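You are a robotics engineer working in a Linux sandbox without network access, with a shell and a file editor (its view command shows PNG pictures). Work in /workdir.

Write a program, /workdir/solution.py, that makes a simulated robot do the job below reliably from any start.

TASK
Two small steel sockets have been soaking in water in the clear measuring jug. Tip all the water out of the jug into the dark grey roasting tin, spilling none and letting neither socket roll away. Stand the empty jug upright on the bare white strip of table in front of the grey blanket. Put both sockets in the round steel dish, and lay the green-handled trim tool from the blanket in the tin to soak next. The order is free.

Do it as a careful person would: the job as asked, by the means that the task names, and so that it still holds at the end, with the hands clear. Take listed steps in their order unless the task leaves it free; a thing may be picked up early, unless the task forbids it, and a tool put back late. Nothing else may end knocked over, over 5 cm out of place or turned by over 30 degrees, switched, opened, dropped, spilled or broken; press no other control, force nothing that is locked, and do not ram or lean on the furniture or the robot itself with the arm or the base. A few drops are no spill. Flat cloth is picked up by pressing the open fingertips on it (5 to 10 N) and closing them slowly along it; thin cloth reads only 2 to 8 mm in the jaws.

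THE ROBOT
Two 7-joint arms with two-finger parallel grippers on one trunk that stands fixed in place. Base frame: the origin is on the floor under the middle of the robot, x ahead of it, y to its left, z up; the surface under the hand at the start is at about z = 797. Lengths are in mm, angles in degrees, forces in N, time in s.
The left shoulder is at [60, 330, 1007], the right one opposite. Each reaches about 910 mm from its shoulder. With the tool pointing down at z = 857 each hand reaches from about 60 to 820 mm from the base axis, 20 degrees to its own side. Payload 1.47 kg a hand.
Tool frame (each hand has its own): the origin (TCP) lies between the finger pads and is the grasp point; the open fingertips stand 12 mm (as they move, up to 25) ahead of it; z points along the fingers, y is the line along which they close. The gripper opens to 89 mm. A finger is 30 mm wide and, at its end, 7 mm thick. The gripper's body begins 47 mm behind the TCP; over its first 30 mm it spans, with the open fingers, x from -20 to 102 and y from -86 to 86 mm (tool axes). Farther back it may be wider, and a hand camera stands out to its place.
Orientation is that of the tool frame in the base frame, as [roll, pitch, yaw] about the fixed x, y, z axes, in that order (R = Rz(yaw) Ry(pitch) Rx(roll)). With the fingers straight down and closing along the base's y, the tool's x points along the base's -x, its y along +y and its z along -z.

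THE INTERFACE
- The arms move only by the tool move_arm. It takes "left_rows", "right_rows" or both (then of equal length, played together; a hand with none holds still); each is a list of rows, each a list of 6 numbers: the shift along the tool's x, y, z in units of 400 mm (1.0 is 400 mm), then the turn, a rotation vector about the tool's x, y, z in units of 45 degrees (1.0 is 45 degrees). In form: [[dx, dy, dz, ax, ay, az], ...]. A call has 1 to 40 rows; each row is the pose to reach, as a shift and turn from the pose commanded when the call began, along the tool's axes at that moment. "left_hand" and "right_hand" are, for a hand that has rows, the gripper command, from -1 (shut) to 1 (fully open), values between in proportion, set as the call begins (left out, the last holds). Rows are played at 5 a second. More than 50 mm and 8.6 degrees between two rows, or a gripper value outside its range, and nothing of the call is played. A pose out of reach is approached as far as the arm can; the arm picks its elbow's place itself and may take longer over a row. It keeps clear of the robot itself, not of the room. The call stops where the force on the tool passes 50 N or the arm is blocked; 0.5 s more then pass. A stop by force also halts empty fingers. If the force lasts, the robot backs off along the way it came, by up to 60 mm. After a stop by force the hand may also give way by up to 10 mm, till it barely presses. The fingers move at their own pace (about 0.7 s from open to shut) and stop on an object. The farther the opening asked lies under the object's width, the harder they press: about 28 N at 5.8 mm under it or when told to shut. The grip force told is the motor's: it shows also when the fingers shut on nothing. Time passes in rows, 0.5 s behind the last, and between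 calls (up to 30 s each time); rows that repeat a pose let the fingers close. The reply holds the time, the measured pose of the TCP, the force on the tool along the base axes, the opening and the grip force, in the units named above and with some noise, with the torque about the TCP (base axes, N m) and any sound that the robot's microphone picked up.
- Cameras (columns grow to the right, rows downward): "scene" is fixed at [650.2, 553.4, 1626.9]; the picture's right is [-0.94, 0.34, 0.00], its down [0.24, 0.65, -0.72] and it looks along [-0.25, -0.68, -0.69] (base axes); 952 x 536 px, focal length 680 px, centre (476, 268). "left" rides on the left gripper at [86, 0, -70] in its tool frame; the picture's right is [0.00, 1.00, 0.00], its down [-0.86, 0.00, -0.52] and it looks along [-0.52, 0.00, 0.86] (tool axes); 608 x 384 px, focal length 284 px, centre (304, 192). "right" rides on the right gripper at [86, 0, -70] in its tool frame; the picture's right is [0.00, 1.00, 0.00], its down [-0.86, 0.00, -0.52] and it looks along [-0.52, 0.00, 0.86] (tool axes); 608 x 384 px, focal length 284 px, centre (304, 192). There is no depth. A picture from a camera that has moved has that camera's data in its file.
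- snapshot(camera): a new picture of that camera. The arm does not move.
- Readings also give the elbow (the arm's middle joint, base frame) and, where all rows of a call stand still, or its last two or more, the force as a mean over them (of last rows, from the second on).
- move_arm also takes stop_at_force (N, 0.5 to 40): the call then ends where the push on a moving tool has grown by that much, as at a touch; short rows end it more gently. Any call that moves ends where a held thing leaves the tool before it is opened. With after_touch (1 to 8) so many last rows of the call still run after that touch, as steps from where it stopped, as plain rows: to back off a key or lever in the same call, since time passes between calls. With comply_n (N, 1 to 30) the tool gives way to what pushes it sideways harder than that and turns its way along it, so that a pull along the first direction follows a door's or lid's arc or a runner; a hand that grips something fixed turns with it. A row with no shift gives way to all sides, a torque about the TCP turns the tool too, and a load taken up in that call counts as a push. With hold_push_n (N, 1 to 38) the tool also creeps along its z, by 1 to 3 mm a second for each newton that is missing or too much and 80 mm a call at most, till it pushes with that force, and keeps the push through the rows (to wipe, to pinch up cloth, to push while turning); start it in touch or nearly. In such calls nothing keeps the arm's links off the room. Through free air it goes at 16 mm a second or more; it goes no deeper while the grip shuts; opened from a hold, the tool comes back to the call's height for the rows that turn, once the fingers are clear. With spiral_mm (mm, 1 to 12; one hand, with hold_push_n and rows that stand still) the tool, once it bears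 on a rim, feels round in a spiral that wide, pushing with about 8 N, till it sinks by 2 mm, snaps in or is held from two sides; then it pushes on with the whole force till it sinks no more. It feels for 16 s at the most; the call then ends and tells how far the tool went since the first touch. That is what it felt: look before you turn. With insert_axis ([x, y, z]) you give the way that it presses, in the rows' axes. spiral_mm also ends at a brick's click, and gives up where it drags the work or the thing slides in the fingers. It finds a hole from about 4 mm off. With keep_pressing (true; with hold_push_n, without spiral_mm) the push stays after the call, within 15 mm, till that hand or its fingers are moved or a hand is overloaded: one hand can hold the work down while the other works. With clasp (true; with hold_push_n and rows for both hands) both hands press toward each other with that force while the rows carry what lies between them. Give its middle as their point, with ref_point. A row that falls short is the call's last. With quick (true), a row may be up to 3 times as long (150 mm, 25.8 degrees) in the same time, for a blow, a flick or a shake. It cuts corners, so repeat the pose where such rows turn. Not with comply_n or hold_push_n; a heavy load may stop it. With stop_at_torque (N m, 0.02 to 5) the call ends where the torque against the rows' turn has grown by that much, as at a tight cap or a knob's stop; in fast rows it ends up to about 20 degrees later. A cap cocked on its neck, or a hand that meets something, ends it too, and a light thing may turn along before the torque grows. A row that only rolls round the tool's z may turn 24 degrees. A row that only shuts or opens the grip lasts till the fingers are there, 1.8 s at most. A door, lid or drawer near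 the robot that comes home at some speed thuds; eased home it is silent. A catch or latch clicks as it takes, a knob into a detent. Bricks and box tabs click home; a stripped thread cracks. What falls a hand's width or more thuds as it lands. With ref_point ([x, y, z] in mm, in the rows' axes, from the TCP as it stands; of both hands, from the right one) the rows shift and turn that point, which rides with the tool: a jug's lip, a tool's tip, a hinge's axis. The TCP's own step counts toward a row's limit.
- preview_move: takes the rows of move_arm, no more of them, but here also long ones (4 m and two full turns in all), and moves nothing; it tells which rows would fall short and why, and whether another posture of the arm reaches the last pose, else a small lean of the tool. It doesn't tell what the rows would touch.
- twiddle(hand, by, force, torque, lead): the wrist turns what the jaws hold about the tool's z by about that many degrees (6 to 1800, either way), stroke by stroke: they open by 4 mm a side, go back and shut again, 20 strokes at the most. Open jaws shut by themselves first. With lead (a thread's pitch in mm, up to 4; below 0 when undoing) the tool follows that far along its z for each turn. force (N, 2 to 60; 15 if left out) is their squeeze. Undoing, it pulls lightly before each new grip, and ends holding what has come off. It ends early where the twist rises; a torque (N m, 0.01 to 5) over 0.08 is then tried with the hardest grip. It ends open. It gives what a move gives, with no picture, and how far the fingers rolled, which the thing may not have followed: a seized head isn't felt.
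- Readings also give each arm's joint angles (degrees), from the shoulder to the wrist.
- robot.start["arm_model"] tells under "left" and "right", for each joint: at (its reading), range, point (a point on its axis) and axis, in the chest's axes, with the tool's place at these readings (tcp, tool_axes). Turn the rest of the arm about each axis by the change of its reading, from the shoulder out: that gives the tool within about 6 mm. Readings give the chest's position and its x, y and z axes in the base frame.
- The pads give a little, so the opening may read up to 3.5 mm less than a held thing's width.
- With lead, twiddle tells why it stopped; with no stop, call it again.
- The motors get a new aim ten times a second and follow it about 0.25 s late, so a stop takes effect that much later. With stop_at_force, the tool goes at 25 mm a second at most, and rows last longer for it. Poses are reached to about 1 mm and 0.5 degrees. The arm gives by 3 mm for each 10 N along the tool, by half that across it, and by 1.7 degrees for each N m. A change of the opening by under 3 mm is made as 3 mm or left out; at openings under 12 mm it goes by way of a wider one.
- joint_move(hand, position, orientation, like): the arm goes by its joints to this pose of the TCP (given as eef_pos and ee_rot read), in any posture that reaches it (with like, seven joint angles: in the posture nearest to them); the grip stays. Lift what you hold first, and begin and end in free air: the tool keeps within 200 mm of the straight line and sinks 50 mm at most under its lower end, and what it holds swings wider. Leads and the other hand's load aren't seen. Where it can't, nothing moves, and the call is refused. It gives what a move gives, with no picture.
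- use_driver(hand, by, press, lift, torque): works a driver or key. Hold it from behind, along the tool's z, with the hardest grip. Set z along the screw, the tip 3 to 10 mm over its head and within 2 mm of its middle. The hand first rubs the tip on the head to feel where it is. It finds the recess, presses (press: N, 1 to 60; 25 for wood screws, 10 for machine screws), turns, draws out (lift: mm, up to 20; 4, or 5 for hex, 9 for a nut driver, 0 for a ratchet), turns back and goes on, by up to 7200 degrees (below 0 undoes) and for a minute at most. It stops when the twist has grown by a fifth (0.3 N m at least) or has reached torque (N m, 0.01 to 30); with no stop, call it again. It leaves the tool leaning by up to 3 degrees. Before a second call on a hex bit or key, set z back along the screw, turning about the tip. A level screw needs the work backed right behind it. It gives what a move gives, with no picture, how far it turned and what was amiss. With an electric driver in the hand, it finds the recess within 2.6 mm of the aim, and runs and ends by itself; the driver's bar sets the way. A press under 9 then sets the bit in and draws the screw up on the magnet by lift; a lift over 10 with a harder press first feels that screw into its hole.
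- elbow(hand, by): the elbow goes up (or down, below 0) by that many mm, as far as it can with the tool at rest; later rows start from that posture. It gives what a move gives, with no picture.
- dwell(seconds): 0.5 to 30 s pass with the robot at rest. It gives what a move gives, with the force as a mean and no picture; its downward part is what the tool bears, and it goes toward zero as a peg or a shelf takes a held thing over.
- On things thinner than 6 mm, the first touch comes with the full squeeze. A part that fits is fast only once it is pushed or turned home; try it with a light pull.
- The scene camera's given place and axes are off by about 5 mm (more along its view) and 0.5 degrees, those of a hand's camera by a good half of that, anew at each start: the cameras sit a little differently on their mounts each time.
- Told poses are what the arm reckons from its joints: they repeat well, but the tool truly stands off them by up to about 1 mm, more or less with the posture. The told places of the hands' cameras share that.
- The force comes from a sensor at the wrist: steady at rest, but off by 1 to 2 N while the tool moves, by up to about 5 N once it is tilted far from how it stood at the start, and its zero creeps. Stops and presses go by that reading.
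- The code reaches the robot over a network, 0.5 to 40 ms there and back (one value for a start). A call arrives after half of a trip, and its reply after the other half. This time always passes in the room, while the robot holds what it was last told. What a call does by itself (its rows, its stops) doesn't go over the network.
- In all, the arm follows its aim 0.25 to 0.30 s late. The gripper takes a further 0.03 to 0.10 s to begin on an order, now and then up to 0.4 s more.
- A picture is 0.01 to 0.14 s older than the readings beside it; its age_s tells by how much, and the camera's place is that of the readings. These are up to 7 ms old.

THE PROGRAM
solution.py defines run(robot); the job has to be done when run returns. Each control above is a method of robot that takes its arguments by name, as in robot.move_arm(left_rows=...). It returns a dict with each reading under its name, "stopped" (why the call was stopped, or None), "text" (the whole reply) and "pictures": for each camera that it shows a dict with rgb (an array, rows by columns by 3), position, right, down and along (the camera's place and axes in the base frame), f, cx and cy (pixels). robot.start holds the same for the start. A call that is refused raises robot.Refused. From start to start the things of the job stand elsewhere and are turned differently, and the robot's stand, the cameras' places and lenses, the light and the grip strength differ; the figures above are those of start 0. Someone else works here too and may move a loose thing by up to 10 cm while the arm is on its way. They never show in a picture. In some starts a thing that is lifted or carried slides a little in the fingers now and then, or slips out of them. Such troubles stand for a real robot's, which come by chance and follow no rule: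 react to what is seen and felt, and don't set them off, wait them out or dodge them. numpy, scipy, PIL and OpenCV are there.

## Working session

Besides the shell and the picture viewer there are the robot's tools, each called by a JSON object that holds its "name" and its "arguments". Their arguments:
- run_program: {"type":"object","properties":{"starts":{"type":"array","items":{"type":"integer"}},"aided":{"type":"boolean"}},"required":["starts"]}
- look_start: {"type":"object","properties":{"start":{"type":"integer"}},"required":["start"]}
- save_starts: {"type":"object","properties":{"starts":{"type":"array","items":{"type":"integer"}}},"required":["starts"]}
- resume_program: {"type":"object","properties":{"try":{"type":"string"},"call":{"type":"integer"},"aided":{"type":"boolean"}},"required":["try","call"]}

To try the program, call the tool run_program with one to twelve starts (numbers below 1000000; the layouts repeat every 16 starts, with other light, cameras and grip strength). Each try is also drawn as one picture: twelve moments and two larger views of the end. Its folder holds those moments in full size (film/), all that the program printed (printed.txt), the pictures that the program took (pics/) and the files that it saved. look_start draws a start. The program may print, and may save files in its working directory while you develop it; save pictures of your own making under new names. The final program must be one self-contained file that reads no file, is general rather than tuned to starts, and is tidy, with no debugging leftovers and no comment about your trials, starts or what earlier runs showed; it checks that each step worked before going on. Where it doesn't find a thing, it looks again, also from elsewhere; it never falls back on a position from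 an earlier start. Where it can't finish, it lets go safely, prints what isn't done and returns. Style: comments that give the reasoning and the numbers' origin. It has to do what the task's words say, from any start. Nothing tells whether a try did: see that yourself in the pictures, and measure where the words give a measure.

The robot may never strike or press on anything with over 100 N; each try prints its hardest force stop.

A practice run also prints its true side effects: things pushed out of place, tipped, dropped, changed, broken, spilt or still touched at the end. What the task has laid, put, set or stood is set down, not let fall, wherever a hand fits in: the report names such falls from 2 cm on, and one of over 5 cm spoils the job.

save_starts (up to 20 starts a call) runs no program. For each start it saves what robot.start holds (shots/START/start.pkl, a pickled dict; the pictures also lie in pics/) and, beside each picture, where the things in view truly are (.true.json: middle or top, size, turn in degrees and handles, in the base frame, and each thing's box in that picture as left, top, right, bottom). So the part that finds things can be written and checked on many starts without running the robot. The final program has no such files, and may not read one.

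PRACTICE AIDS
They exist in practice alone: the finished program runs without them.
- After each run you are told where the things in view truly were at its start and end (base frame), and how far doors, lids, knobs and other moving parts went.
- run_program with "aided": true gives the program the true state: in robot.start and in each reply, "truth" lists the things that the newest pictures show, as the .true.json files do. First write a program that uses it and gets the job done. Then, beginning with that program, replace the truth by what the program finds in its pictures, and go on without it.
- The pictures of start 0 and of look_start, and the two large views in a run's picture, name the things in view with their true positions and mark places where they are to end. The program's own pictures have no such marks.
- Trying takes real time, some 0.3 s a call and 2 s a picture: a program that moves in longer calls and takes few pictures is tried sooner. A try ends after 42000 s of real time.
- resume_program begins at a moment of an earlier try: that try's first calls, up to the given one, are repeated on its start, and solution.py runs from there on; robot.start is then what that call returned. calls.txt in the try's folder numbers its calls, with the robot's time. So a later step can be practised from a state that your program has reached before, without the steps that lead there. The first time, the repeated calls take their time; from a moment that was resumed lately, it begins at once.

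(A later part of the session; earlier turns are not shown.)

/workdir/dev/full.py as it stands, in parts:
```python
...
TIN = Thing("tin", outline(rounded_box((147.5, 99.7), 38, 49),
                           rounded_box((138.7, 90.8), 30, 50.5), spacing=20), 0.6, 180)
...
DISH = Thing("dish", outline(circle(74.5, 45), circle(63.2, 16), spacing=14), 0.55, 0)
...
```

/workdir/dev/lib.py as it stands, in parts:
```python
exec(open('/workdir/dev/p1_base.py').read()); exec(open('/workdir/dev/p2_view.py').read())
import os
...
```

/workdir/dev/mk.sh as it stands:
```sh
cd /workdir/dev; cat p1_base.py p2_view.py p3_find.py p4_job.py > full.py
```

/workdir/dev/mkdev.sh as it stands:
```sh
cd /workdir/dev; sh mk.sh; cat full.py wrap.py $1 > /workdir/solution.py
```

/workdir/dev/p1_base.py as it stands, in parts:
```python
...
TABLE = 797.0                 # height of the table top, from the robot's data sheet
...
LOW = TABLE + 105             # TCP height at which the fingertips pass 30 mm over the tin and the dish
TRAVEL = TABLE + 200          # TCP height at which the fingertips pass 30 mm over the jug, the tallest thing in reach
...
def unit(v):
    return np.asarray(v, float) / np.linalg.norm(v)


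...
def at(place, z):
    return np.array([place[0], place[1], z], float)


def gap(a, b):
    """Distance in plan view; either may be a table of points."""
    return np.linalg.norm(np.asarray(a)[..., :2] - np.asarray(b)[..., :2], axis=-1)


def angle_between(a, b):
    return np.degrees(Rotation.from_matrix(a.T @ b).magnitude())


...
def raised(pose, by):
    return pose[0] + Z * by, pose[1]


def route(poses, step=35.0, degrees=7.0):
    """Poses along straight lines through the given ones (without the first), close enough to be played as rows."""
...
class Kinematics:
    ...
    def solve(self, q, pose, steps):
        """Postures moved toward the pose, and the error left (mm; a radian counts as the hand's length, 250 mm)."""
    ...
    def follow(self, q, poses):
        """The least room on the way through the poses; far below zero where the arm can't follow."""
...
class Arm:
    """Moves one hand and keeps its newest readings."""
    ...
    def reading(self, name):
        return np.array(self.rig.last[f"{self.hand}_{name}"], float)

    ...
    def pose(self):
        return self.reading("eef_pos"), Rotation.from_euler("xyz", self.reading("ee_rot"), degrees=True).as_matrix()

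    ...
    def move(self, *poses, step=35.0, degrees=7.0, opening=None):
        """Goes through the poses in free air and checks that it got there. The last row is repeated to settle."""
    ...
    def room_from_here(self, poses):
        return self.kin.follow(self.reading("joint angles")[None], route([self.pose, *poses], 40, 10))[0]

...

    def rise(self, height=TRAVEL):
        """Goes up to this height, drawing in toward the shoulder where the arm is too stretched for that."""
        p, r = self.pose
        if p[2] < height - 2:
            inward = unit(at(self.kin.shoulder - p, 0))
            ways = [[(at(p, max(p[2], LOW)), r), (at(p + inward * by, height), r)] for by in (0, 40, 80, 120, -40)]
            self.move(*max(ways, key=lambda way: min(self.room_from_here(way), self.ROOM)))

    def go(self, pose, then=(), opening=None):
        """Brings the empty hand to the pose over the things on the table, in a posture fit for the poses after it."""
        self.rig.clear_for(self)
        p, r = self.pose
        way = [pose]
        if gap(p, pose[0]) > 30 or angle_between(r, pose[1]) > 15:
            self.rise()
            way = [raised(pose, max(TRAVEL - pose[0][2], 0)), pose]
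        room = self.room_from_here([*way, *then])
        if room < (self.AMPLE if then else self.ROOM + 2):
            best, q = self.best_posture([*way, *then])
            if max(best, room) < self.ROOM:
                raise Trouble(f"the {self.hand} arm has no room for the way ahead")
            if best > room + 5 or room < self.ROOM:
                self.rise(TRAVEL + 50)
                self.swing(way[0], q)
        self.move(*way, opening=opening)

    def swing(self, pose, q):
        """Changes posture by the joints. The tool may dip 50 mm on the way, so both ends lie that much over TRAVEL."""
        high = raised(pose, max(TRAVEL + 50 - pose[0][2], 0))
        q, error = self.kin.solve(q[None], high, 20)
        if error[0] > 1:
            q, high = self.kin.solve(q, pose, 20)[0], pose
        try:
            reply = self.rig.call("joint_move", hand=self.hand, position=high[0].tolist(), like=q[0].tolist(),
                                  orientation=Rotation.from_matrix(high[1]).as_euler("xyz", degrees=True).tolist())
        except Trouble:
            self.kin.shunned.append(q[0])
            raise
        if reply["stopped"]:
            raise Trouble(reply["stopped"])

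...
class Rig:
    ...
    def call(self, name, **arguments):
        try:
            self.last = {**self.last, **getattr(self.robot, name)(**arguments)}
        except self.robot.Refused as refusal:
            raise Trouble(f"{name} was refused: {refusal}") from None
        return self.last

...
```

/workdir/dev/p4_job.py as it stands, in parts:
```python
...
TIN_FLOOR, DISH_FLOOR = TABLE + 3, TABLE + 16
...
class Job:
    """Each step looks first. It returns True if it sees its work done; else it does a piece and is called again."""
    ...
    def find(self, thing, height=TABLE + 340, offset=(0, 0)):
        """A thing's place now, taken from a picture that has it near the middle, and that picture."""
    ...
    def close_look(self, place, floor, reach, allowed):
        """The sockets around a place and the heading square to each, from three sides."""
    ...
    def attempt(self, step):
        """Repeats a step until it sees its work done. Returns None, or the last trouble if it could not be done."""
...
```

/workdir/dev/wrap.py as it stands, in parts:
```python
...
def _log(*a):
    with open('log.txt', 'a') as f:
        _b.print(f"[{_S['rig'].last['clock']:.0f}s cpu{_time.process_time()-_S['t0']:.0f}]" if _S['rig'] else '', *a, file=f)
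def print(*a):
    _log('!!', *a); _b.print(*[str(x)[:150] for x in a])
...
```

```bash
cd /workdir; cat dev/p2_view.py dev/p3_find.py; cat dev/wrap.py; cat dev/x_relay.py; ls runs | tail -30
```

```text
# ---------------------------------------------------------------------------------------------- pictures

# The hand camera in the tool's axes, from the data sheet: its place, and its right, down and along as columns.
CAMERA_PLACE = np.array([86.0, 0.0, -70.0])
CAMERA_AXES = np.column_stack([Y, unit([-0.857, 0, -0.516]), unit([-0.516, 0, 0.857])])


def camera_pose(eye, target, side=0.0):
    """The hand's pose that puts its camera at the eye, aimed at the target, with the top of the picture toward side."""
    along = unit(target - eye)
    right = unit(np.cross(along, heading(side)))
    rot = np.column_stack([right, np.cross(along, right), along]) @ CAMERA_AXES.T
    return eye - rot @ CAMERA_PLACE, rot


def blur(image, sigma):
    return cv2.GaussianBlur(image, (0, 0), sigma) if sigma else image


def lattice(*axes):
    """All combinations of the values, with the coordinates along the last axis."""
    return np.stack(np.meshgrid(*axes, indexing="ij"), -1)


def span(reach, step):
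    return np.arange(-(reach // step), reach // step + 1) * float(step)


def level(centre, reach, z, cell):
    """The points of a square map of a level plane."""
    return lattice(centre[0] + span(reach, cell), centre[1] + span(reach, cell), [z])[:, :, 0]


def outline(*lines, spacing=10):
    """Evenly spaced points along some polylines, and the direction of the line at each, as one array."""
    out = []
    for line in map(np.array, lines):
        run = np.r_[0, np.cumsum(np.linalg.norm(np.diff(line, axis=0), axis=1))]
        cuts = np.linspace(0, run[-1], max(round(run[-1] / spacing), 1) + 1)
        ends = np.column_stack([np.interp(cuts, run, c) for c in line.T])
        middles = np.column_stack([np.interp((cuts[1:] + cuts[:-1]) / 2, run, c) for c in line.T])
        out.append([middles, np.diff(ends, axis=0)])
    return np.concatenate(out, 1).astype(np.float32)


def placed(shape, places):
    """An outline (heights over the table) set down at each of several places."""
    rot = Rotation.from_euler("z", places[:, 2:3], degrees=True).as_matrix().astype(np.float32)
    points, directions = shape[:, None] @ rot.transpose(0, 2, 1)
    return points + np.insert(places[:, None, :2], 2, TABLE, 2).astype(np.float32), directions


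def climb(score, tries, step):
    """Coarse to fine: keeps the best of the tries and looks around them in halved steps, down to a tenth.
    score(tries, coarse) is told how coarse the search still is, from 1 down. Returns the best try and its score."""
    around = lattice(*[(-s, 0, s) if s else (0,) for s in step]).reshape(-1, len(step))
    for coarse, keep in ((1, 60), (0.5, 20), (0.25, 8), (0.125, 3), (0.0625, 1)):
        scores = np.concatenate([score(tries[i:i + 3000], coarse) for i in range(0, len(tries), 3000)])
        best = tries[np.argsort(-scores)[:keep]]
        tries = np.unique((best[:, None] + around * coarse / 2).reshape(-1, len(step)), axis=0)
    return best[0], float(scores.max())


class View:
    """A picture with its camera. Where a hand took it, pose and width tell where its fingers are."""

    def __init__(self, picture, pose=None, width=OPEN):
        self.rgb = np.asarray(picture["rgb"], np.float32)
        self.eye = np.asarray(picture["position"], np.float32)
        self.axes = np.array([picture["right"], picture["down"], picture["along"]], np.float32)
        self.f, self.centre = picture["f"], np.float32([picture["cx"], picture["cy"]]) - 0.5
        self.pose, self.width = pose, width
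        self.light = np.log(self.rgb.mean(2) + 12)        # in logarithms, contrast doesn't depend on the exposure
        self.clear = np.ones(self.light.shape, np.float32)
        self.edge_maps = {}

    def pixels(self, points):
        d = (np.asarray(points, np.float32) - self.eye) @ self.axes.T
        return self.centre + np.float32(self.f) * d[..., :2] / np.maximum(d[..., 2:], 1)

    def hide(self, corners):
        """Marks what lies behind a convex body as unseen."""
        hull = cv2.convexHull(np.int32(self.pixels(corners).reshape(-1, 2).clip(-9999, 9999)))
        cv2.fillConvexPoly(self.clear, hull, 0)

    def hide_fingers(self):
        p, r = self.pose
        tip = 13 + 13 * np.sqrt(max(1 - (self.width / OPEN) ** 2, 0))      # closing fingers swing forward
        for side in (-1, 1):
            y = self.width / 2 + np.array([-1.5, 9, 14, 36])
            finger = lattice((-17, 17), side * y[:2], (tip, -45)).reshape(-1, 3)
            shank = lattice((-17, 17), side * y[1:3], (tip - 18, -45)).reshape(-1, 3)
            self.hide(np.vstack([finger, shank]) @ r.T + p)
            self.hide(lattice((-17, 22), side * y[::3], (tip - 41, -50)) @ r.T + p)

    def sample(self, image, points):
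        """The image's values at a table of points in the room; zero where they are outside the picture."""
        return cv2.remap(image, self.pixels(points), None, cv2.INTER_LINEAR)

    def edges(self, sigma):
        """For each pixel: how much of an edge it is, as a vector at twice the edge's angle, and whether it is seen.
        Each gradient is measured against those around it, so that the faint rim of clear plastic counts nearly as much
        as a black one, and texture, which has edges every way, sums to nothing."""
        if sigma not in self.edge_maps:
            gy, gx = np.gradient(blur(self.light, 1.0))
            size, angle = np.hypot(gx, gy), 2 * np.arctan2(gy, gx)
            grain = np.percentile(size, 30)
            strength = np.tanh(size / (blur(size, 4) + 1.5 * grain) / 1.5) * self.clear
            layers = [strength * np.cos(angle), strength * np.sin(angle), self.clear]
            self.edge_maps[sigma] = blur(np.dstack(layers), sigma)
        return self.edge_maps[sigma]

    def agreement(self, points, directions, coarse=0.0, least=0.7):
        """How well each row of outline points lies on edges, from about 0 to 1. What is unseen is left out, but at
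        least that share of the outline counts."""
        d, t = (points - self.eye) @ self.axes.T, directions @ self.axes.T
        du, dv = t[..., 0] * d[..., 2] - d[..., 0] * t[..., 2], t[..., 1] * d[..., 2] - d[..., 1] * t[..., 2]
        e = self.sample(self.edges(2.0 * coarse if coarse > 0.2 else 0), points)
        fit = (e[..., 0] * (dv * dv - du * du) - e[..., 1] * 2 * du * dv) / (du * du + dv * dv + 1e-6)
        return fit.mean(1) / np.maximum(e[..., 2].mean(1), least)


class Mount:
    """A hand camera sits some mm off its told place. The open fingers, always in its picture, show by how much."""
    # The measured edges of one open finger that stand against the background, in the tool's axes.
    FINGER = outline([(15, 52.6, -28), (15, 52.6, -10)], [(15, 51.6, -6), (15, 51.6, 8)],
                     [(15, 50.5, 9.7), (15, 46.5, 9.7)], [(11, 44.35, 10), (-11, 44.35, 10)],
                     [(-14.5, 44.35, 6), (-14.5, 44.35, -24)], spacing=1.5)

    def __init__(self):
        self.brightest, self.count, self.offset = 0, 0, np.zeros(3)

    def correct(self, picture, pose, width):
        """The picture as a view from where the camera truly is."""
        if width > OPEN - 1 and self.count < 6:
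            # The brightest of several pictures shows the black fingers against a light ground all round.
            self.brightest, self.count = np.maximum(self.brightest, picture["rgb"]), self.count + 1
            view = View({**picture, "rgb": self.brightest, "position": CAMERA_PLACE,
                         **dict(zip(("right", "down", "along"), CAMERA_AXES.T))})
            points, directions = np.concatenate([self.FINGER, self.FINGER * np.float32([1, -1, 1])], 1)
            self.offset, _ = climb(
                lambda tries, coarse: view.agreement(points - np.float32(tries[:, None]), directions, coarse),
                lattice(*[span(10, 1.25)] * 3).reshape(-1, 3), (1.25, 1.25, 1.25))
        view = View({**picture, "position": picture["position"] + pose[1] @ self.offset}, pose, width)
        view.hide_fingers()
        return view


# ---------------------------------------------------------------------------------------------- the things
# Sizes are the things' own, measured in pictures from above. Outlines are in each thing's axes, heights over the table.

def circle(radius, height, start=0, end=360):
    return [radius * heading(a) + Z * height for a in np.linspace(start, end, 49)]


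def rounded_box(half, corner, height):
    line = [np.sign(heading(quarter + 45)) * [half[0] - corner, half[1] - corner, 0] + p
            for quarter in (0, 90, 180, 270) for p in circle(corner, height, quarter, quarter + 90)]
    return line + line[:1]


def mirrored(line, height):
    return [[(x, side * y, height) for x, y in line] for side in (-1, 1)]


class Thing:
    """Something that is known by its outline. Clutter fits an outline by about 0.3; enough lies between that and
    the fit of the thing itself. period is the turn after which it looks the same, turns the step to search in."""

    def __init__(self, name, shape, enough, period=360, turns=5):
        self.name, self.shape, self.enough, self.period, self.turns = name, shape, enough, period, turns
        self.low, self.high = shape[0].min(0), shape[0].max(0)
        self.height = self.high[2]

    def distance(self, place, points):
        """How far points lie from the thing in plan view, below zero inside it."""
        (u, v), half = local(place, points), (self.high - self.low)[:2] / 2
        return box_distance(u - self.low[0] - half[0], v, half, 0.4 * half[1] if self.period else half[1])

    def fit(self, view, centre, reach, headings, least):
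        """The place within reach of the centre where the outline fits best, and how well it does."""
        tries = lattice(centre[0] + span(reach, 5), centre[1] + span(reach, 5), headings).reshape(-1, 3)
        return climb(lambda places, coarse: view.agreement(*placed(self.shape, places), coarse, least),
                     tries, (5, 5, self.turns if self.period else 0))

    def locate(self, view, centre, reach):
        return self.fit(view, centre, reach, np.arange(0, self.period or 1, self.turns), 0.7)

    def follow(self, view, place):
        """For a close view that may show only a part of the thing: the old place while that fits, else the place to
        which it was pushed (100 mm at most), or None. Parts fit in several places, hence the margin for a new one."""
        swing = self.turns * np.arange(-3, 4) if self.period else np.zeros(1)
        _, old_fit = self.fit(view, place, 5, [place[2]], 0.45)
        new, new_fit = self.fit(view, place, 120, place[2] + swing, 0.45)
        if gap(new, place) > 10 and new_fit > old_fit + 0.1:
            return new if new_fit > 0.85 * self.enough else None
        return place if old_fit > 0.7 * self.enough else None


class GreenThing(Thing):
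    """A thing whose outline counts only around a green patch of a handle's size (240 to 4000 mm2)."""

    def fit(self, view, centre, reach, headings, least):
        r, g, b = blur(view.rgb, 0.7).transpose(2, 0, 1)
        points = level(centre, reach + 60, TABLE + 25, 2)
        green = view.sample(np.minimum(g - r, g - b) / (g + 20) * view.clear, points) > 0.13
        labels, count = ndimage.label(ndimage.binary_dilation(green, iterations=6))
        patches = [points[green & (labels == k + 1)] for k in range(count)]
        middles = [patch.mean(0) if reach > 25 else centre for patch in patches if 60 < len(patch) < 1000]
        fits = [Thing.fit(self, view, middle, min(reach, 25), headings, least) for middle in middles]
        return max(fits, key=lambda fit: fit[1], default=(centre, 0))


# The tin's x runs along it: the outer and the inner edge of its rim.
TIN = Thing("tin", outline(rounded_box((147.5, 99.7), 38, 49),
                           rounded_box((138.7, 90.8), 30, 50.5), spacing=20), 0.6, 180)
# The dish: its rim and the edge of its raised floor.
DISH = Thing("dish", outline(circle(74.5, 45), circle(63.2, 16), spacing=14), 0.55, 0)
# The jug's x runs from its axis to the spout: rim, spout, foot, and the top and the bar of the handle.
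JUG = Thing("jug", np.concatenate([
    outline(circle(60, 145, 45, 315), *mirrored([(42.4, 42.4), (60, 19), (68, 7), (70, 0)], 145)),
    outline(circle(49.5, 1.5), spacing=16),
    outline(*mirrored([(-63, 10), (-96, 10)], 126), spacing=6)], 1), 0.4, 360, 12)
# The trim tool's x runs from the thickest part of the handle to the fork: handle, collar, shaft and fork.
TOOL = GreenThing("trim tool", outline(
    *mirrored([(-60, 0), (-59, 7), (-55, 12), (-45, 15.5), (-30, 16.8), (-10, 16.8), (10, 15.3), (25, 13.3), (40, 12.5),
               (62, 14.5), (63, 0)], 19),
    *mirrored([(82, 2.8), (147, 2.8), (175, 8.5), (188, 9.5)], 16), spacing=7), 0.43)


def glint(views, points):
    """A map (1 mm cells) of how sharply things stand out from their surroundings in every one of the views. Chrome
    does so from all sides, whereas the lamps' reflections in water or steel move with the camera."""
    least = np.inf
    for view in views:
        seen = view.sample(view.clear, points) > 0.99
        light = blur(np.where(seen, view.sample(view.light, points), np.median(view.light)), 0.8)
        ground = cv2.medianBlur(np.uint8(light * 45), 41) / np.float32(45)
        edges = np.minimum(np.hypot(*np.gradient(light)) / 0.12, 1)
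        spots = np.minimum(np.abs(light - ground) / 0.35, 1)
        least = np.minimum(least, np.where(seen, np.sqrt(blur(edges, 2) * blur(spots, 2)), np.inf))
    return np.where(np.isfinite(least), least, 0)


def change(before, now, points):
    """A map of the small things that differ between two views from the same place, on the scale of glint."""
    seen = before.sample(before.clear, points) * now.sample(now.clear, points) > 0.99
    difference = blur((now.sample(now.light, points) - before.sample(before.light, points)) * seen, 1)
    shade = cv2.medianBlur(np.uint8(np.clip(128 + difference * 60, 0, 255)), 51) / np.float32(60) - 128 / 60
    return np.minimum(np.abs(difference - shade) / 0.25, 1) * seen


def sockets_in(image, points, allowed, least=0.34):
    """The places of up to two socket-sized patches (26 mm) in such a map, the clearer first. A socket averages
    0.45 or more, drops and ripples less than 0.3."""
    disc = np.float32(gap(level((0, 0), 13, 0, 1), (0, 0)) < 13.5)
    score = (cv2.filter2D(np.float32(image), -1, disc / disc.sum()) * allowed)[::2, ::2].ravel()
    best = np.argsort(-score)[:600]
    score, places = score[best], points[::2, ::2].reshape(-1, 3)[best]
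    # Two sockets that touch make one long patch, so both are placed together, at least a socket's width apart.
    # Two discs on one socket reach only about 1.5 times the score of one.
    pairs = (score[:, None] + score) * (gap(places[:, None], places) > 25)
    i, j = sorted(np.unravel_index(pairs.argmax(), pairs.shape))
    if score[j] > least and (gap(places[i], places[j]) > 34 or pairs[i, j] > 1.66 * score[0]):
        return [places[i], places[j]]
    return [places[0]] if score[0] > least else []


def crosswise(views, socket):
    """The heading square to a lying socket, whose highlights run along it. For a standing one any heading will do."""
    points, total = level(socket, 16, socket[2], 1), 0
    for view in views:
        gx, gy = np.gradient(blur(view.sample(view.light, points), 0.8))
        slope = (gx + 1j * gy)[gap(points, socket) < 15]
        total += np.sum(slope ** 2 / (np.abs(slope) + 0.05))
    return np.degrees(np.angle(total)) / 2


def blanket_edge(view, around):
    """The x at which the white table ends at the blanket's black binding, near a place in front of it; or None."""
    points = lattice(around[0] + np.arange(-120, 300, 2), around[1] + span(100, 4), [TABLE])[:, :, 0]
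    seen = view.sample(view.clear, points) > 0.99
    profile = np.ma.median(np.ma.array(view.sample(view.light, points), mask=~seen), 1).filled(np.nan)
    # The binding is 25 mm wide and has about a quarter of the table's brightness: a step of 1.2 in logarithms.
    steps = np.nan_to_num([profile[i - 30:i].mean() - profile[i:i + 9].mean() for i in range(30, len(profile) - 9)])
    if steps.max() < 0.6:
        return None
    first = np.argmax(steps >= 0.6)         # dark things on the blanket make further steps behind it
    return points[30 + first + steps[first:first + 12].argmax(), 0, 0]


def bare(view, place):
    """Whether the table is seen bare under a jug at this place. Shadows and stains keep over half its brightness."""
    points = level(place, 70, TABLE, 2)
    light = view.sample(view.light, points)
    return np.mean((view.sample(view.clear, points) > 0.99) & (light > np.percentile(view.light, 85) - 0.65)) > 0.95




# ================= development logging (not part of the final program)
import pickle as _pk, time as _time, sys as _sys
np.set_printoptions(suppress=True, linewidth=170, precision=1)
_S = dict(n=0, rig=None, t0=_time.process_time())
import builtins as _b
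def _log(*a):
    with open('log.txt', 'a') as f:
        _b.print(f"[{_S['rig'].last['clock']:.0f}s cpu{_time.process_time()-_S['t0']:.0f}]" if _S['rig'] else '', *a, file=f)
def print(*a):
    _log('!!', *a); _b.print(*[str(x)[:150] for x in a])
_picture = Arm.picture
def _pic(self):
    _S['rig'] = self.rig
    v = _picture(self)
    f = _sys._getframe(1); names = []
    while f and len(names) < 4:
        if f.f_code.co_name not in ('<listcomp>', '<genexpr>', 'look', '_w', 'attempt', 'run'): names.append(f.f_code.co_name)
        f = f.f_back
    tag = '-'.join(n for n in names[:2] if not n.startswith('<'))
    _pk.dump(dict(rgb=np.uint8(v.rgb), position=v.eye, right=v.axes[0], down=v.axes[1], along=v.axes[2], f=v.f, cx=v.centre[0]+.5, cy=v.centre[1]+.5,
                  pose=v.pose, width=v.width, hand=self.hand, places={t.name: p for t, p in self.rig.places.items()}), open(f"w{_S['n']:02d}_{tag}.pkl", 'wb'))
    _log('pic', _S['n'], tag, self.hand, 'tcp', v.pose[0]); _S['n'] += 1
    return v
Arm.picture = _pic
_fit = Thing.fit
def _f(self, view, centre, reach, headings, least):
    r = _fit(self, view, centre, reach, headings, least); _log('   fit', self.name, reach, r[0], f'{r[1]:.2f}'); return r
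Thing.fit = _f
_si = sockets_in
def sockets_in(image, points, allowed, *a):
    r = _si(image, points, allowed, *a)
    disc = np.float32(gap(level((0, 0), 13, 0, 1), (0, 0)) < 13.5)
    sc = cv2.filter2D(np.float32(image), -1, disc / disc.sum()) * allowed
    _log('   sockets', _sys._getframe(1).f_code.co_name, [(p.round().tolist(), round(float(sc.ravel()[gap(points, p).argmin()]), 2)) for p in r], f'max {sc.max():.2f}'); return r
_call = Rig.call
def _c(self, name, **a):
    _S['rig'] = self
    r = _call(self, name, **a)
    if name == 'joint_move' or r.get('stopped') or 'right_hand' in a or 'left_hand' in a or name == 'dwell':
        h = 'left' if 'left_rows' in a or a.get('hand') == 'left' else 'right'
        _log('  ', name, h, np.array(r[h + '_eef_pos']), 'w', r[h + '_width'], 'F', np.array(r[h + '_contact_force']), r.get('stopped') or '')
    return r
Rig.call = _c
def _trace(cls, name):
    f = getattr(cls, name)
    def _w(self, *a, **k):
        _log('>', name)
        return f(self, *a, **k)
    setattr(cls, name, _w)
for _n in ('jug_step', 'socket_step', 'tool_step', 'take', 'bring', 'set_down', 'let_go', 'pour'): _trace(Job, _n)

_choose = Rig.choose
_F = dict(n=0)
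def _ch(self, ways, arms):
    if len(arms) == 1 and arms[0] is self.right and _F['n'] == 0:
        _F['n'] += 1; raise Trouble('forced relay')
    return _choose(self, ways, arms)
Rig.choose = _ch
def _pour(self, arm, unloaded):
    print('FULL', unloaded - arm.weight())
    self.bring(arm, TIN, self.pouring_ways)
    if _F['n'] == 1:
        _F['n'] += 1; raise Trouble('forced put back')
    self.empty = True
Job.pour = _pour
def run(robot):
    job = Job(robot); job.attempt(job.survey)
    print(job.attempt(job.jug_step))
    job.laid = False
    print(job.attempt(job.tool_step))
014_start186
014_start188
014_start190
014_start191
015_start208
015_start209
015_start210
015_start211
015_start212
015_start213
016_start209
016_start211
016_start214
016_start215
016_start216
016_start217
017_start217
018_start217
019_start224
019_start225
019_start226
019_start227
019_start229
019_start230
020_start241
020_start243
020_start246
020_start249
020_start251
020_start253
```

```bash
cd /workdir; cat runs/020_start243/printed.txt | head -40; sed -n 55,130p runs/020_start243/calls.txt; ls runs/020_start243 runs/020_start243/pics | head -80; cat dev/x_tooldrop.py dev/x_stray.py
```

```text
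At 170 s: the right hand fell short of its aim
At 171 s: the right hand fell short of its aim
At 184 s: the right hand fell short of its aim
At 187 s: the right hand fell short of its aim
At 202 s: the right hand fell short of its aim
At 204 s: the right hand fell short of its aim
At 204 s: the right hand fell short of its aim
Done: tip the jug out into the tin and stand it on the strip
Not done: put both sockets in the dish (the right hand fell short of its aim)
Done: lay the trim tool in the tin
55 139.7 s move_arm
56 141.5 s move_arm
57 143.4 s move_arm
58 147.4 s move_arm
59 147.5 s snapshot
60 148.7 s move_arm
61 153.1 s move_arm
62 154.7 s move_arm
63 156.4 s move_arm
64 158.1 s move_arm
65 160.5 s move_arm
66 160.5 s snapshot
67 161.8 s move_arm
68 163.2 s move_arm
69 166.3 s joint_move
70 167.6 s move_arm
71 167.6 s snapshot
72 168.8 s move_arm
73 170.0 s move_arm
74 171.1 s move_arm
75 172.9 s move_arm
76 175.5 s joint_move
77 176.9 s move_arm
78 176.9 s snapshot
79 178.2 s move_arm
80 179.6 s move_arm
81 182.8 s joint_move
82 183.9 s move_arm
83 185.1 s move_arm
84 187.1 s move_arm
85 189.3 s move_arm
86 191.4 s joint_move
87 192.8 s move_arm
88 192.8 s snapshot
89 194.1 s move_arm
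90 195.5 s move_arm
91 198.7 s joint_move
92 200.0 s move_arm
93 200.0 s snapshot
94 201.3 s move_arm
95 202.5 s move_arm
96 203.5 s move_arm
97 204.5 s move_arm
98 206.1 s move_arm
99 208.6 s joint_move
100 209.8 s move_arm
101 209.8 s snapshot
102 213.4 s move_arm
103 213.4 s snapshot
104 216.9 s move_arm
105 216.9 s snapshot
106 219.8 s move_arm
107 219.9 s snapshot
108 224.1 s move_arm
109 225.9 s move_arm
110 228.0 s move_arm
111 231.7 s move_arm
112 231.7 s snapshot
113 233.4 s move_arm
114 237.7 s move_arm
115 239.2 s move_arm
116 240.8 s move_arm
117 242.4 s move_arm
118 243.8 s move_arm
119 247.5 s joint_move
120 248.7 s move_arm
121 248.7 s snapshot
122 250.8 s move_arm
123 250.8 s snapshot
124 253.7 s move_arm
125 253.7 s snapshot
126 257.5 s move_arm
127 257.6 s snapshot
128 259.5 s move_arm
129 259.6 s snapshot
runs/020_start243:
calls.txt
film
film.png
pics
printed.txt
solution.py

runs/020_start243/pics:
000_left.json
000_left.png
000_right.json
000_right.png
000_scene.json
000_scene.png
005_right.json
005_right.png
007_right.json
007_right.png
010_right.json
010_right.png
013_right.json
013_right.png
015_right.json
015_right.png
018_right.json
018_right.png
021_right.json
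021_right.png
028_right.json
028_right.png
052_right.json
052_right.png
054_right.json
054_right.png
058_right.json
058_right.png
060_right.json
060_right.png
063_right.json
063_right.png
067_right.json
067_right.png
070_right.json
070_right.png
077_right.json
077_right.png
085_right.json
085_right.png
091_right.json
091_right.png
099_right.json
099_right.png
110_right.json
110_right.png
116_right.json
116_right.png
125_right.json
125_right.png
127_right.json
127_right.png
129_right.json
129_right.png
132_right.json
132_right.png
138_right.json
138_right.png
148_right.json
148_right.png
150_right.json
150_right.png
152_right.json
152_right.png
154_right.json
154_right.png
156_right.json
156_right.png

import os as _os
_start = int(_os.getcwd().split('start')[-1])
_share = {209: 1.0, 211: 1.0, 214: 1.0, 215: 0.9, 216: 1.0, 217: 0.8}[_start]
_F = dict(n=0)
def _pour(self, arm, unloaded):
    self.bring(arm, TIN, self.pouring_ways); self.empty = True; self.pours = 2
Job.pour = _pour
_bring = Job.bring
def _br(self, arm, goal, ways):
    if self.held[1] is TOOL and _F['n'] == 0:
        _F['n'] += 1
        way = max(ways(self.places[goal]), key=lambda way: min(arm.room_from_here(way), Arm.AMPLE - 4))
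        r = route([arm.pose, way[0]], 22, 5)
        k = int(round(_share * len(r)))
        if k: arm.move(r[k - 1], step=22, degrees=5)
        arm.grip(50); arm.grip(0)
        raise Trouble('forced drop')
    return _bring(self, arm, goal, ways)
Job.bring = _br
def run(robot):
    job = Job(robot); job.attempt(job.survey)
    print(job.attempt(job.jug_step))
    print(job.attempt(job.tool_step))

import os as _os
_start = int(_os.getcwd().split('start')[-1])
_share = {224: 0.5, 225: 0.6, 226: 0.55, 227: 0.5, 229: 0.45, 230: 0.7}[_start]
def _pour(self, arm, unloaded):
    self.bring(arm, TIN, self.pouring_ways); self.empty = True; self.pours = 2
Job.pour = _pour
def run(robot):
    job = Job(robot); job.attempt(job.survey); job.TRIES = 3
    print(job.attempt(job.jug_step))
    guess = beside(job.places[TOOL], 120, -50, 0)
    job.look(guess, TABLE + 300)
    t = [t for t in job.rig.last['truth'] if t['name'] == '13 mm hex socket'][0]
    print(t['centre'], t['size'])
    c = np.array(t['centre'])
    spot = job.places[TIN] + (job.places[DISH] - job.places[TIN]) * _share
    def ways(arm):
        for lean in (0, 12):
            for side in (90, -90, 60, -60, 30, -30, 0):
                g = at(c, TABLE + 34), hand_down(side, lean)
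                yield [raised(g, 70), g, raised(g, 90), (at(spot, LOW + 10), g[1])]
    arm, way = job.rig.choose(ways, job.arms)
    arm.go(way[0], then=way[1:], opening=40)
    job.take(arm, None, way[1], 40, (10, 39), 90)
    arm.move(way[-1], step=22)
    arm.grip(50); arm.grip(0); job.let_go(); job.delivered = 0
    print('dropped at', spot[:2].round())
    def once():
        job.socket_step(); return True
    print(job.attempt(once))
    job.sockets_in_dish()
```

```bash
cd /workdir; cat > dev/x_short.py <<'EOF'

_move = Arm.move
def _mv(self, *poses, **k):
    q0 = self.reading("joint angles"); p0 = self.pose
    pred = self.room_from_here(list(poses))
    rows_ = route([self.pose, *poses], k.get('step', 35), k.get('degrees', 7))
    rows = [np.r_[p0[1].T @ (p - p0[0]) / 400, Rotation.from_matrix(p0[1].T @ r).as_rotvec(degrees=True) / 45].tolist() for p, r in rows_[:40]]
    pv = self.rig.robot.preview_move(**{f"{self.hand}_rows": rows})
    try:
        _move(self, *poses, **k)
        _log('   move ok', self.hand, 'room', round(float(pred), 1), 'q', self.reading("joint angles"), 'tcp', self.pose[0], '|', pv['text'][:200].replace('\n', ' '))
    except Trouble as t:
        _log('   MOVE FAILED', t, 'room', round(float(pred), 1), '\n q0', q0, 'p0', p0[0], '\n q1', self.reading("joint angles"), 'p1', self.pose[0], 'aim', poses[-1][0], 'ang', angle_between(self.pose[1], poses[-1][1]),
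             '\n PREVIEW', pv['text'], '\n TEXT', self.rig.last['text'])
        raise
Arm.move = _mv
def run(robot):
    job = Job(robot); job.attempt(job.survey)
    for k in range(2):
        try:
            tin, _ = job.find(TIN)
            dish, view = job.find(DISH, TABLE + 290, (-90, -50))
            job.close_look(dish, DISH_FLOOR, 70, lambda points: gap(points, dish) < 50)
            tin, _ = job.find(TIN)
        except Trouble as t:
            print(t)
EOF
sh dev/mkdev.sh x_short.py
```

```text
(no output)
```

{"name": "run_program", "arguments": {"starts": [243]}}

```text
start 243: the program ran to its end; ended at 46 s after 31 calls; force stops 0; side effects: none; picture: runs/021_start243/film.png
truly, at the start (base frame, mm): measuring jug middle [500.0, 205.0, 869.0], turned -90.0 degrees; roasting tin middle [393.0, -92.0, 822.0], turned 97.0 degrees; bare table strip top [425.0, -200.0, 797.0], turned -90.0 degrees; 17 mm socket middle [520.0, 200.0, 815.0], turned -90.0 degrees; steel parts dish middle [690.0, 30.0, 821.0], turned -90.0 degrees; trim clip tool middle [736.0, -152.0, 813.0], turned -90.0 degrees
truly, at the end (base frame, mm): measuring jug middle [500.0, 205.0, 869.0], turned -90.0 degrees; roasting tin middle [393.0, -92.0, 822.0], turned 97.0 degrees; bare table strip top [425.0, -200.0, 797.0], turned -90.0 degrees; 17 mm socket middle [520.0, 200.0, 815.0], turned -90.0 degrees; steel parts dish middle [690.0, 30.0, 821.0], turned -90.0 degrees; trim clip tool middle [736.0, -152.0, 813.0], turned -90.0 degrees; flashlight button middle [741.0, -107.0, 834.0], slid to -0.0 (shut 0.0, open 2.0); flashlight middle [756.0, -98.0, 817.0], turned -58.0 degrees; lockout tail cap middle [823.0, -55.0, 813.0],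 turned to 0.0 degrees (shut 0.0, open 90.0); 13 mm hex socket middle [807.0, -167.0, 813.0], turned 110.0 degrees; wire brush middle [825.0, 260.0, 817.0], turned -86.0 degrees; E6 star socket middle [901.0, -122.0, 809.0], turned 99.0 degrees; star-drive screw middle [803.0, -212.0, 806.0], turned -152.0 degrees; star-drive screw middle [792.0, -229.0, 806.0], turned -163.0 degrees; rusty hex screw middle [799.0, -239.0, 806.0], turned -172.0 degrees; E8 star socket middle [903.0, -165.0, 809.0], turned 102.0 degrees
truly, parts that move: lockout tail cap turns from 0 (shut) to 90 (open) degrees: 0 at the start, 0 to 0 on the way, 0 at the end; pliers handle turns from 0 (shut) to 22 (open) degrees: -0 at the start, -0 to -0 on the way, -0 at the end; flashlight button slides from 0 (shut) to 2 (open) mm: -0 at the start, -0 to -0 on the way, -0 at the end
the right hand fell short of its aim
the right hand fell short of its aim
```

```bash
cd /workdir; grep -v "fit " runs/021_start243/log.txt | cut -c1-900
```

```text
[3s cpu0]    joint_move left [ 289.8  590.2 1046.9] w 88.8 F [0.3 0.2 0.2] 
[7s cpu0]    joint_move right [ 354.2 -200.4 1126.1] w 88.8 F [ 0.1 -0.2  0.2] 
[8s cpu0]    move_arm right [ 354.3 -199.3 1126.1] w 88.8 F [0.  0.1 0. ] 
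[8s cpu0]    move ok right room 42.6 q [ 33.7 -48.9  -0.1 138.4 -15.5  68.8  36.6] tcp [ 354.3 -199.3 1126.1] | every row is in reach
[8s cpu0] pic 0 survey right tcp [ 354.3 -199.3 1126.1]
[11s cpu0]    move_arm right [ 603.6  -99.6 1125.4] w 88.8 F [ 0.  -0.1 -0.1] 
[11s cpu0]    move ok right room 42.8 q [ 30.1   3.7  -3.5  95.5 -13.   57.7  31.1] tcp [ 603.6  -99.6 1125.4] | every row is in reach
[11s cpu1] pic 1 survey right tcp [ 603.6  -99.6 1125.4]
[14s cpu1]    move_arm right [ 404.   200.2 1126.2] w 88.8 F [0.3 0.2 0.4] 
[14s cpu1]    move ok right room 44.4 q [ 56.7  23.4  12.9  66.7 -29.8  81.   70.5] tcp [ 404.   200.2 1126.2] | every row is in reach
[14s cpu1] pic 2 survey right tcp [ 404.   200.2 1126.2]
[32s cpu16]    move_arm right [ 344.   -92.6 1036.8] w 88.8 F [0.  0.1 0. ] 
[32s cpu16]    move ok right room 30.8 q [ 49.5 -35.1   0.4 143.3 -22.7  57.   59.7] tcp [ 344.   -92.6 1036.8] | every row is in reach
[32s cpu16] pic 3 find right tcp [ 344.   -92.6 1036.8]
[35s cpu17]    move_arm right [580.7  -3.  978.9] w 88.8 F [ 0.3 -0.4  0. ] 
[35s cpu17]    move ok right room 39.4 q [ 38.6   8.5  -6.2 119.5 -50.2  18.   80.2] tcp [580.7  -3.  978.9] | every row is in reach
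[35s cpu17] pic 4 find right tcp [580.7  -3.  978.9]
[36s cpu17]    move ok right room 52.2 q [ 38.2   6.9  -5.2 118.8 -46.4  20.   76.3] tcp [580.5  -2.4 996.9] | every row is in reach
[38s cpu17]    move ok right room 50.5 q [ 37.6   3.3  -3.3 115.7 -37.8  25.9  67.4] tcp [ 580.6   -2.7 1047.6] | every row is in reach
[41s cpu17]    joint_move right [684.6  16.3 997.1] w 88.8 F [ 0.2 -0.2 -0.1] 
[42s cpu17]    move_arm right [685.6  16.7 974.7] w 88.8 F [-0.2 -0.2  0. ] 
[42s cpu17]    move ok right room -99.0 q [29.3 75.2  0.1 -2.4 -0.9 98.  29.5] tcp [685.6  16.7 974.7] | every row is in reach
[42s cpu17] pic 5 close_look right tcp [685.6  16.7 974.7]
[43s cpu17]    move ok right room -24.2 q [29.2 72.6  0.3 -1.2 -0.8 98.7 29.5] tcp [683.1  15.5 996.7] | every row is in reach
[44s cpu17]    MOVE FAILED the right hand fell short of its aim room -99.0 
 q0 [29.2 72.6  0.3 -1.2 -0.8 98.7 29.5] p0 [683.1  15.5 996.7] 
 q1 [29.1 58.   0.2 19.7 -0.7 92.4 29.6] p1 [ 682.4   14.5 1036. ] aim [ 683.1   15.5 1047. ] ang 0.0 
 PREVIEW right hand would fall short: row 3 (row 3: the arm is stretched; short by 11.0 mm and 0.0 degrees; no clear posture reaches the last pose from here; it does with the tool turned by [10.0, -11.0, 1.0] degrees about the base axes) 
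 TEXT clock: 44.5
left_eef_pos: [289.9, 590.0, 1046.9]
left_ee_rot: [-179.9, -0.2, 0.0]
left_contact_force: [-0.2, -0.1, -0.4]
left_torque: [0.0, -0.03, 0.0]
left_width: 88.8
left_grip_force: 0.1
left_joint angles: [-48.7, -26.0, 0.1, 128.7, 0.1, 77.0, -48.6]
left_elbow: [7.0, 268.9, 1292.8]
right_eef_pos: [682.4, 14.5, 1036.0]
right_ee_rot: [-175.5, -8.8, -0.8]
right_contact_force: [-0.1, 0.1, 0.3]
right_torque: [-0.04, 0.01, 0.0]
right_width: 88.8
right_grip_force: 0.1
right_joint angles: [29.1, 58.0, 0.2, 19.7, -0.7, 92.4, 29.6]
right_elbow: [301.1, -195.0, 1118.0]
right hand out of reach, approached as far as the arm can: row 3 (row 3: the arm is stretched; short by 11.0 mm and 0.0 degrees)
right joints allow a turn about the tool's z of: [150.0, -210.0]
chest position: [-0.1, -0.1, 1006.9]
chest axes: [[1.0, 0.0, 0.0001], [0.0, 1.0, 0.0], [-0.0001, 0.0, 1.0]]
[44s cpu17] !! the right hand fell short of its aim
[46s cpu17]    MOVE FAILED the right hand fell short of its aim room -99.0 
 q0 [29.1 58.   0.2 19.7 -0.7 92.4 29.6] p0 [ 682.4   14.5 1036. ] 
 q1 [29.1 57.4  0.2 20.4 -0.7 92.3 29.6] p1 [ 681.7   14.8 1038.7] aim [ 682.4   14.5 1047. ] ang 0.0 
 PREVIEW right hand would fall short: row 2 (row 2: the arm is stretched; short by 9.0 mm and 0.0 degrees; no clear posture reaches the last pose from here; it does with the tool turned by [10.0, -11.0, 1.0] degrees about the base axes) 
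 TEXT clock: 45.6
left_eef_pos: [290.0, 590.1, 1046.9]
left_ee_rot: [-179.9, -0.2, 0.0]
left_contact_force: [-0.1, 0.0, -0.1]
left_torque: [0.0, -0.02, 0.0]
left_width: 88.8
left_grip_force: 0.1
left_joint angles: [-48.7, -26.0, 0.1, 128.7, 0.1, 77.0, -48.6]
left_elbow: [7.0, 268.9, 1292.8]
right_eef_pos: [681.7, 14.8, 1038.7]
right_ee_rot: [-175.5, -8.8, -0.8]
right_contact_force: [-0.1, -0.1, 0.1]
right_torque: [-0.02, -0.01, 0.0]
right_width: 88.8
right_grip_force: 0.1
right_joint angles: [29.1, 57.4, 0.2, 20.4, -0.7, 92.3, 29.6]
right_elbow: [300.0, -196.0, 1120.0]
right hand out of reach, approached as far as the arm can: row 2 (row 2: the arm is stretched; short by 9.0 mm and 0.0 degrees)
right joints allow a turn about the tool's z of: [150.0, -210.0]
chest position: [0.0, -0.1, 1006.9]
chest axes: [[1.0, 0.0, 0.0], [0.0, 1.0, 0.0], [0.0, 0.0, 1.0]]
[46s cpu17] !! the right hand fell short of its aim
```

```bash
cd /workdir; python - <<'EOF'
s=open('dev/p1_base.py').read()
old=s[s.index("    def rise(self, height=TRAVEL):"):s.index("    def go(self, pose")]
new='''    def way_up(self, q, pose, height):
        """The way from a posture and its pose up to a height, drawing in toward the shoulder where the arm is too
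        stretched to go straight up."""
        p, r = pose
        inward = unit(at(self.kin.shoulder - p, 0))
        ways = [[(at(p, max(p[2], LOW)), r), (at(p + inward * by, max(p[2], height)), r)]
                for by in (0, 40, 80, 120, -40)]
        rooms = [min(self.kin.follow(q[None], route([pose, *way], 40, 10))[0], self.ROOM) for way in ways]
        # The model can't follow any way out of a fully stretched posture; drawing in is then right.
        return ways[np.argmax(rooms) if max(rooms) > -50 else 2]

    def rise(self, height=TRAVEL):
        if self.pose[0][2] < height - 2:
            self.move(*self.way_up(self.reading("joint angles"), self.pose, height))

'''
s=s.replace(old,new)
old=s[s.index("        high = raised(pose, max(TRAVEL + 50 - pose[0][2], 0))"):s.index("        try:\n            reply = self.rig.call(\"joint_move\"")]
new='''        high = self.way_up(q, pose, TRAVEL + 50)[-1]
        q = self.kin.solve(q[None], high, 20)[0]
'''
s=s.replace(old,new)
open('dev/p1_base.py','w').write(s)
EOF
sed -n '/def way_up/,/def picture/p' dev/p1_base.py; ls runs/020_start241/film; cat runs/020_start241/calls.txt | head -60; ls runs | head -60
```

```text
    def way_up(self, q, pose, height):
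        """The way from a posture and its pose up to a height, drawing in toward the shoulder where the arm is too
        stretched to go straight up."""
        p, r = pose
        inward = unit(at(self.kin.shoulder - p, 0))
        ways = [[(at(p, max(p[2], LOW)), r), (at(p + inward * by, max(p[2], height)), r)]
                for by in (0, 40, 80, 120, -40)]
        rooms = [min(self.kin.follow(q[None], route([pose, *way], 40, 10))[0], self.ROOM) for way in ways]
        # The model can't follow any way out of a fully stretched posture; drawing in is then right.
        return ways[np.argmax(rooms) if max(rooms) > -50 else 2]

    def rise(self, height=TRAVEL):
        if self.pose[0][2] < height - 2:
            self.move(*self.way_up(self.reading("joint angles"), self.pose, height))

    def go(self, pose, then=(), opening=None):
        """Brings the empty hand to the pose over the things on the table, in a posture fit for the poses after it."""
        self.rig.clear_for(self)
        p, r = self.pose
        way = [pose]
        if gap(p, pose[0]) > 30 or angle_between(r, pose[1]) > 15:
            self.rise()
            way = [raised(pose, max(TRAVEL - pose[0][2], 0)), pose]
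        room = self.room_from_here([*way, *then])
        if room < (self.AMPLE if then else self.ROOM + 2):
            best, q = self.best_posture([*way, *then])
            if max(best, room) < self.ROOM:
                raise Trouble(f"the {self.hand} arm has no room for the way ahead")
            if best > room + 5 or room < self.ROOM:
                self.rise(TRAVEL + 50)
                self.swing(way[0], q)
        self.move(*way, opening=opening)

    def swing(self, pose, q):
        """Changes posture by the joints. The tool may dip 50 mm on the way, so both ends lie that much over TRAVEL."""
        high = self.way_up(q, pose, TRAVEL + 50)[-1]
        q = self.kin.solve(q[None], high, 20)[0]
        try:
            reply = self.rig.call("joint_move", hand=self.hand, position=high[0].tolist(), like=q[0].tolist(),
                                  orientation=Rotation.from_matrix(high[1]).as_euler("xyz", degrees=True).tolist())
        except Trouble:
            self.kin.shunned.append(q[0])
            raise
        if reply["stopped"]:
            raise Trouble(reply["stopped"])

    def park(self):
        """Draws the hand up and out to its own side, beyond the other arm's reach."""
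        if not self.parked:
            self.rise()
            pose = at(self.kin.shoulder + [230, 260 * self.side, 0], TRAVEL + 50), hand_down(0)
            level = pose[0], hand_down(bearing(self.pose[1][:, 0]))
            if self.room_from_here([level]) > self.ROOM:
                self.move(level)
            else:
                self.rise(TRAVEL + 50)
                self.swing(pose, self.best_posture([pose])[1])
            self.parked = True

    def picture(self):
00_0s.png
01_35s.png
02_50s.png
03_71s.png
04_95s.png
05_110s.png
06_129s.png
07_146s.png
08_172s.png
09_204s.png
10_230s.png
11_269s.png
1 3.0 s joint_move
2 9.2 s move_arm
3 9.2 s snapshot
4 11.9 s move_arm
5 11.9 s snapshot
6 15.2 s move_arm
7 15.2 s snapshot
8 34.8 s move_arm
9 34.8 s snapshot
10 38.9 s move_arm
11 38.9 s snapshot
12 45.0 s move_arm
13 45.1 s snapshot
14 47.2 s move_arm
15 48.8 s joint_move
16 50.1 s move_arm
17 51.5 s dwell
18 51.5 s snapshot
19 56.4 s move_arm
20 58.2 s move_arm
21 60.1 s move_arm
22 65.7 s move_arm
23 65.7 s snapshot
24 71.4 s move_arm
25 80.0 s move_arm
26 86.5 s move_arm
27 95.1 s move_arm
28 95.9 s move_arm
29 98.4 s dwell
30 104.2 s move_arm
31 105.5 s dwell
32 110.1 s move_arm
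33 111.4 s move_arm
34 115.9 s move_arm
35 117.6 s move_arm
36 119.4 s move_arm
37 120.6 s move_arm
38 122.3 s move_arm
39 122.4 s snapshot
40 127.7 s move_arm
41 127.7 s snapshot
42 129.0 s move_arm
43 131.7 s move_arm
44 131.8 s snapshot
45 134.0 s move_arm
46 134.0 s snapshot
47 135.2 s move_arm
48 137.2 s move_arm
49 137.2 s snapshot
50 138.5 s move_arm
51 140.7 s move_arm
52 140.7 s snapshot
53 142.4 s move_arm
54 146.0 s move_arm
55 146.0 s snapshot
56 150.2 s move_arm
57 151.9 s move_arm
58 153.9 s move_arm
59 157.9 s move_arm
60 158.0 s snapshot
002_start0
003_start0
004_start0
005_start0
006_start16
007_start16
008_start16
008_start18
009_start17
009_start18
009_start19
009_start20
009_start21
009_start22
009_start23
009_start24
010_start25
011_start25
012_start115
012_start131
012_start147
012_start35
012_start51
012_start67
012_start83
012_start99
013_start160
013_start162
013_start165
013_start166
014_start176
014_start177
014_start178
014_start180
014_start181
014_start182
014_start183
014_start184
014_start186
014_start188
014_start190
014_start191
015_start208
015_start209
015_start210
015_start211
015_start212
015_start213
016_start209
016_start211
016_start214
016_start215
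016_start216
016_start217
017_start217
018_start217
019_start224
019_start225
019_start226
019_start227
```

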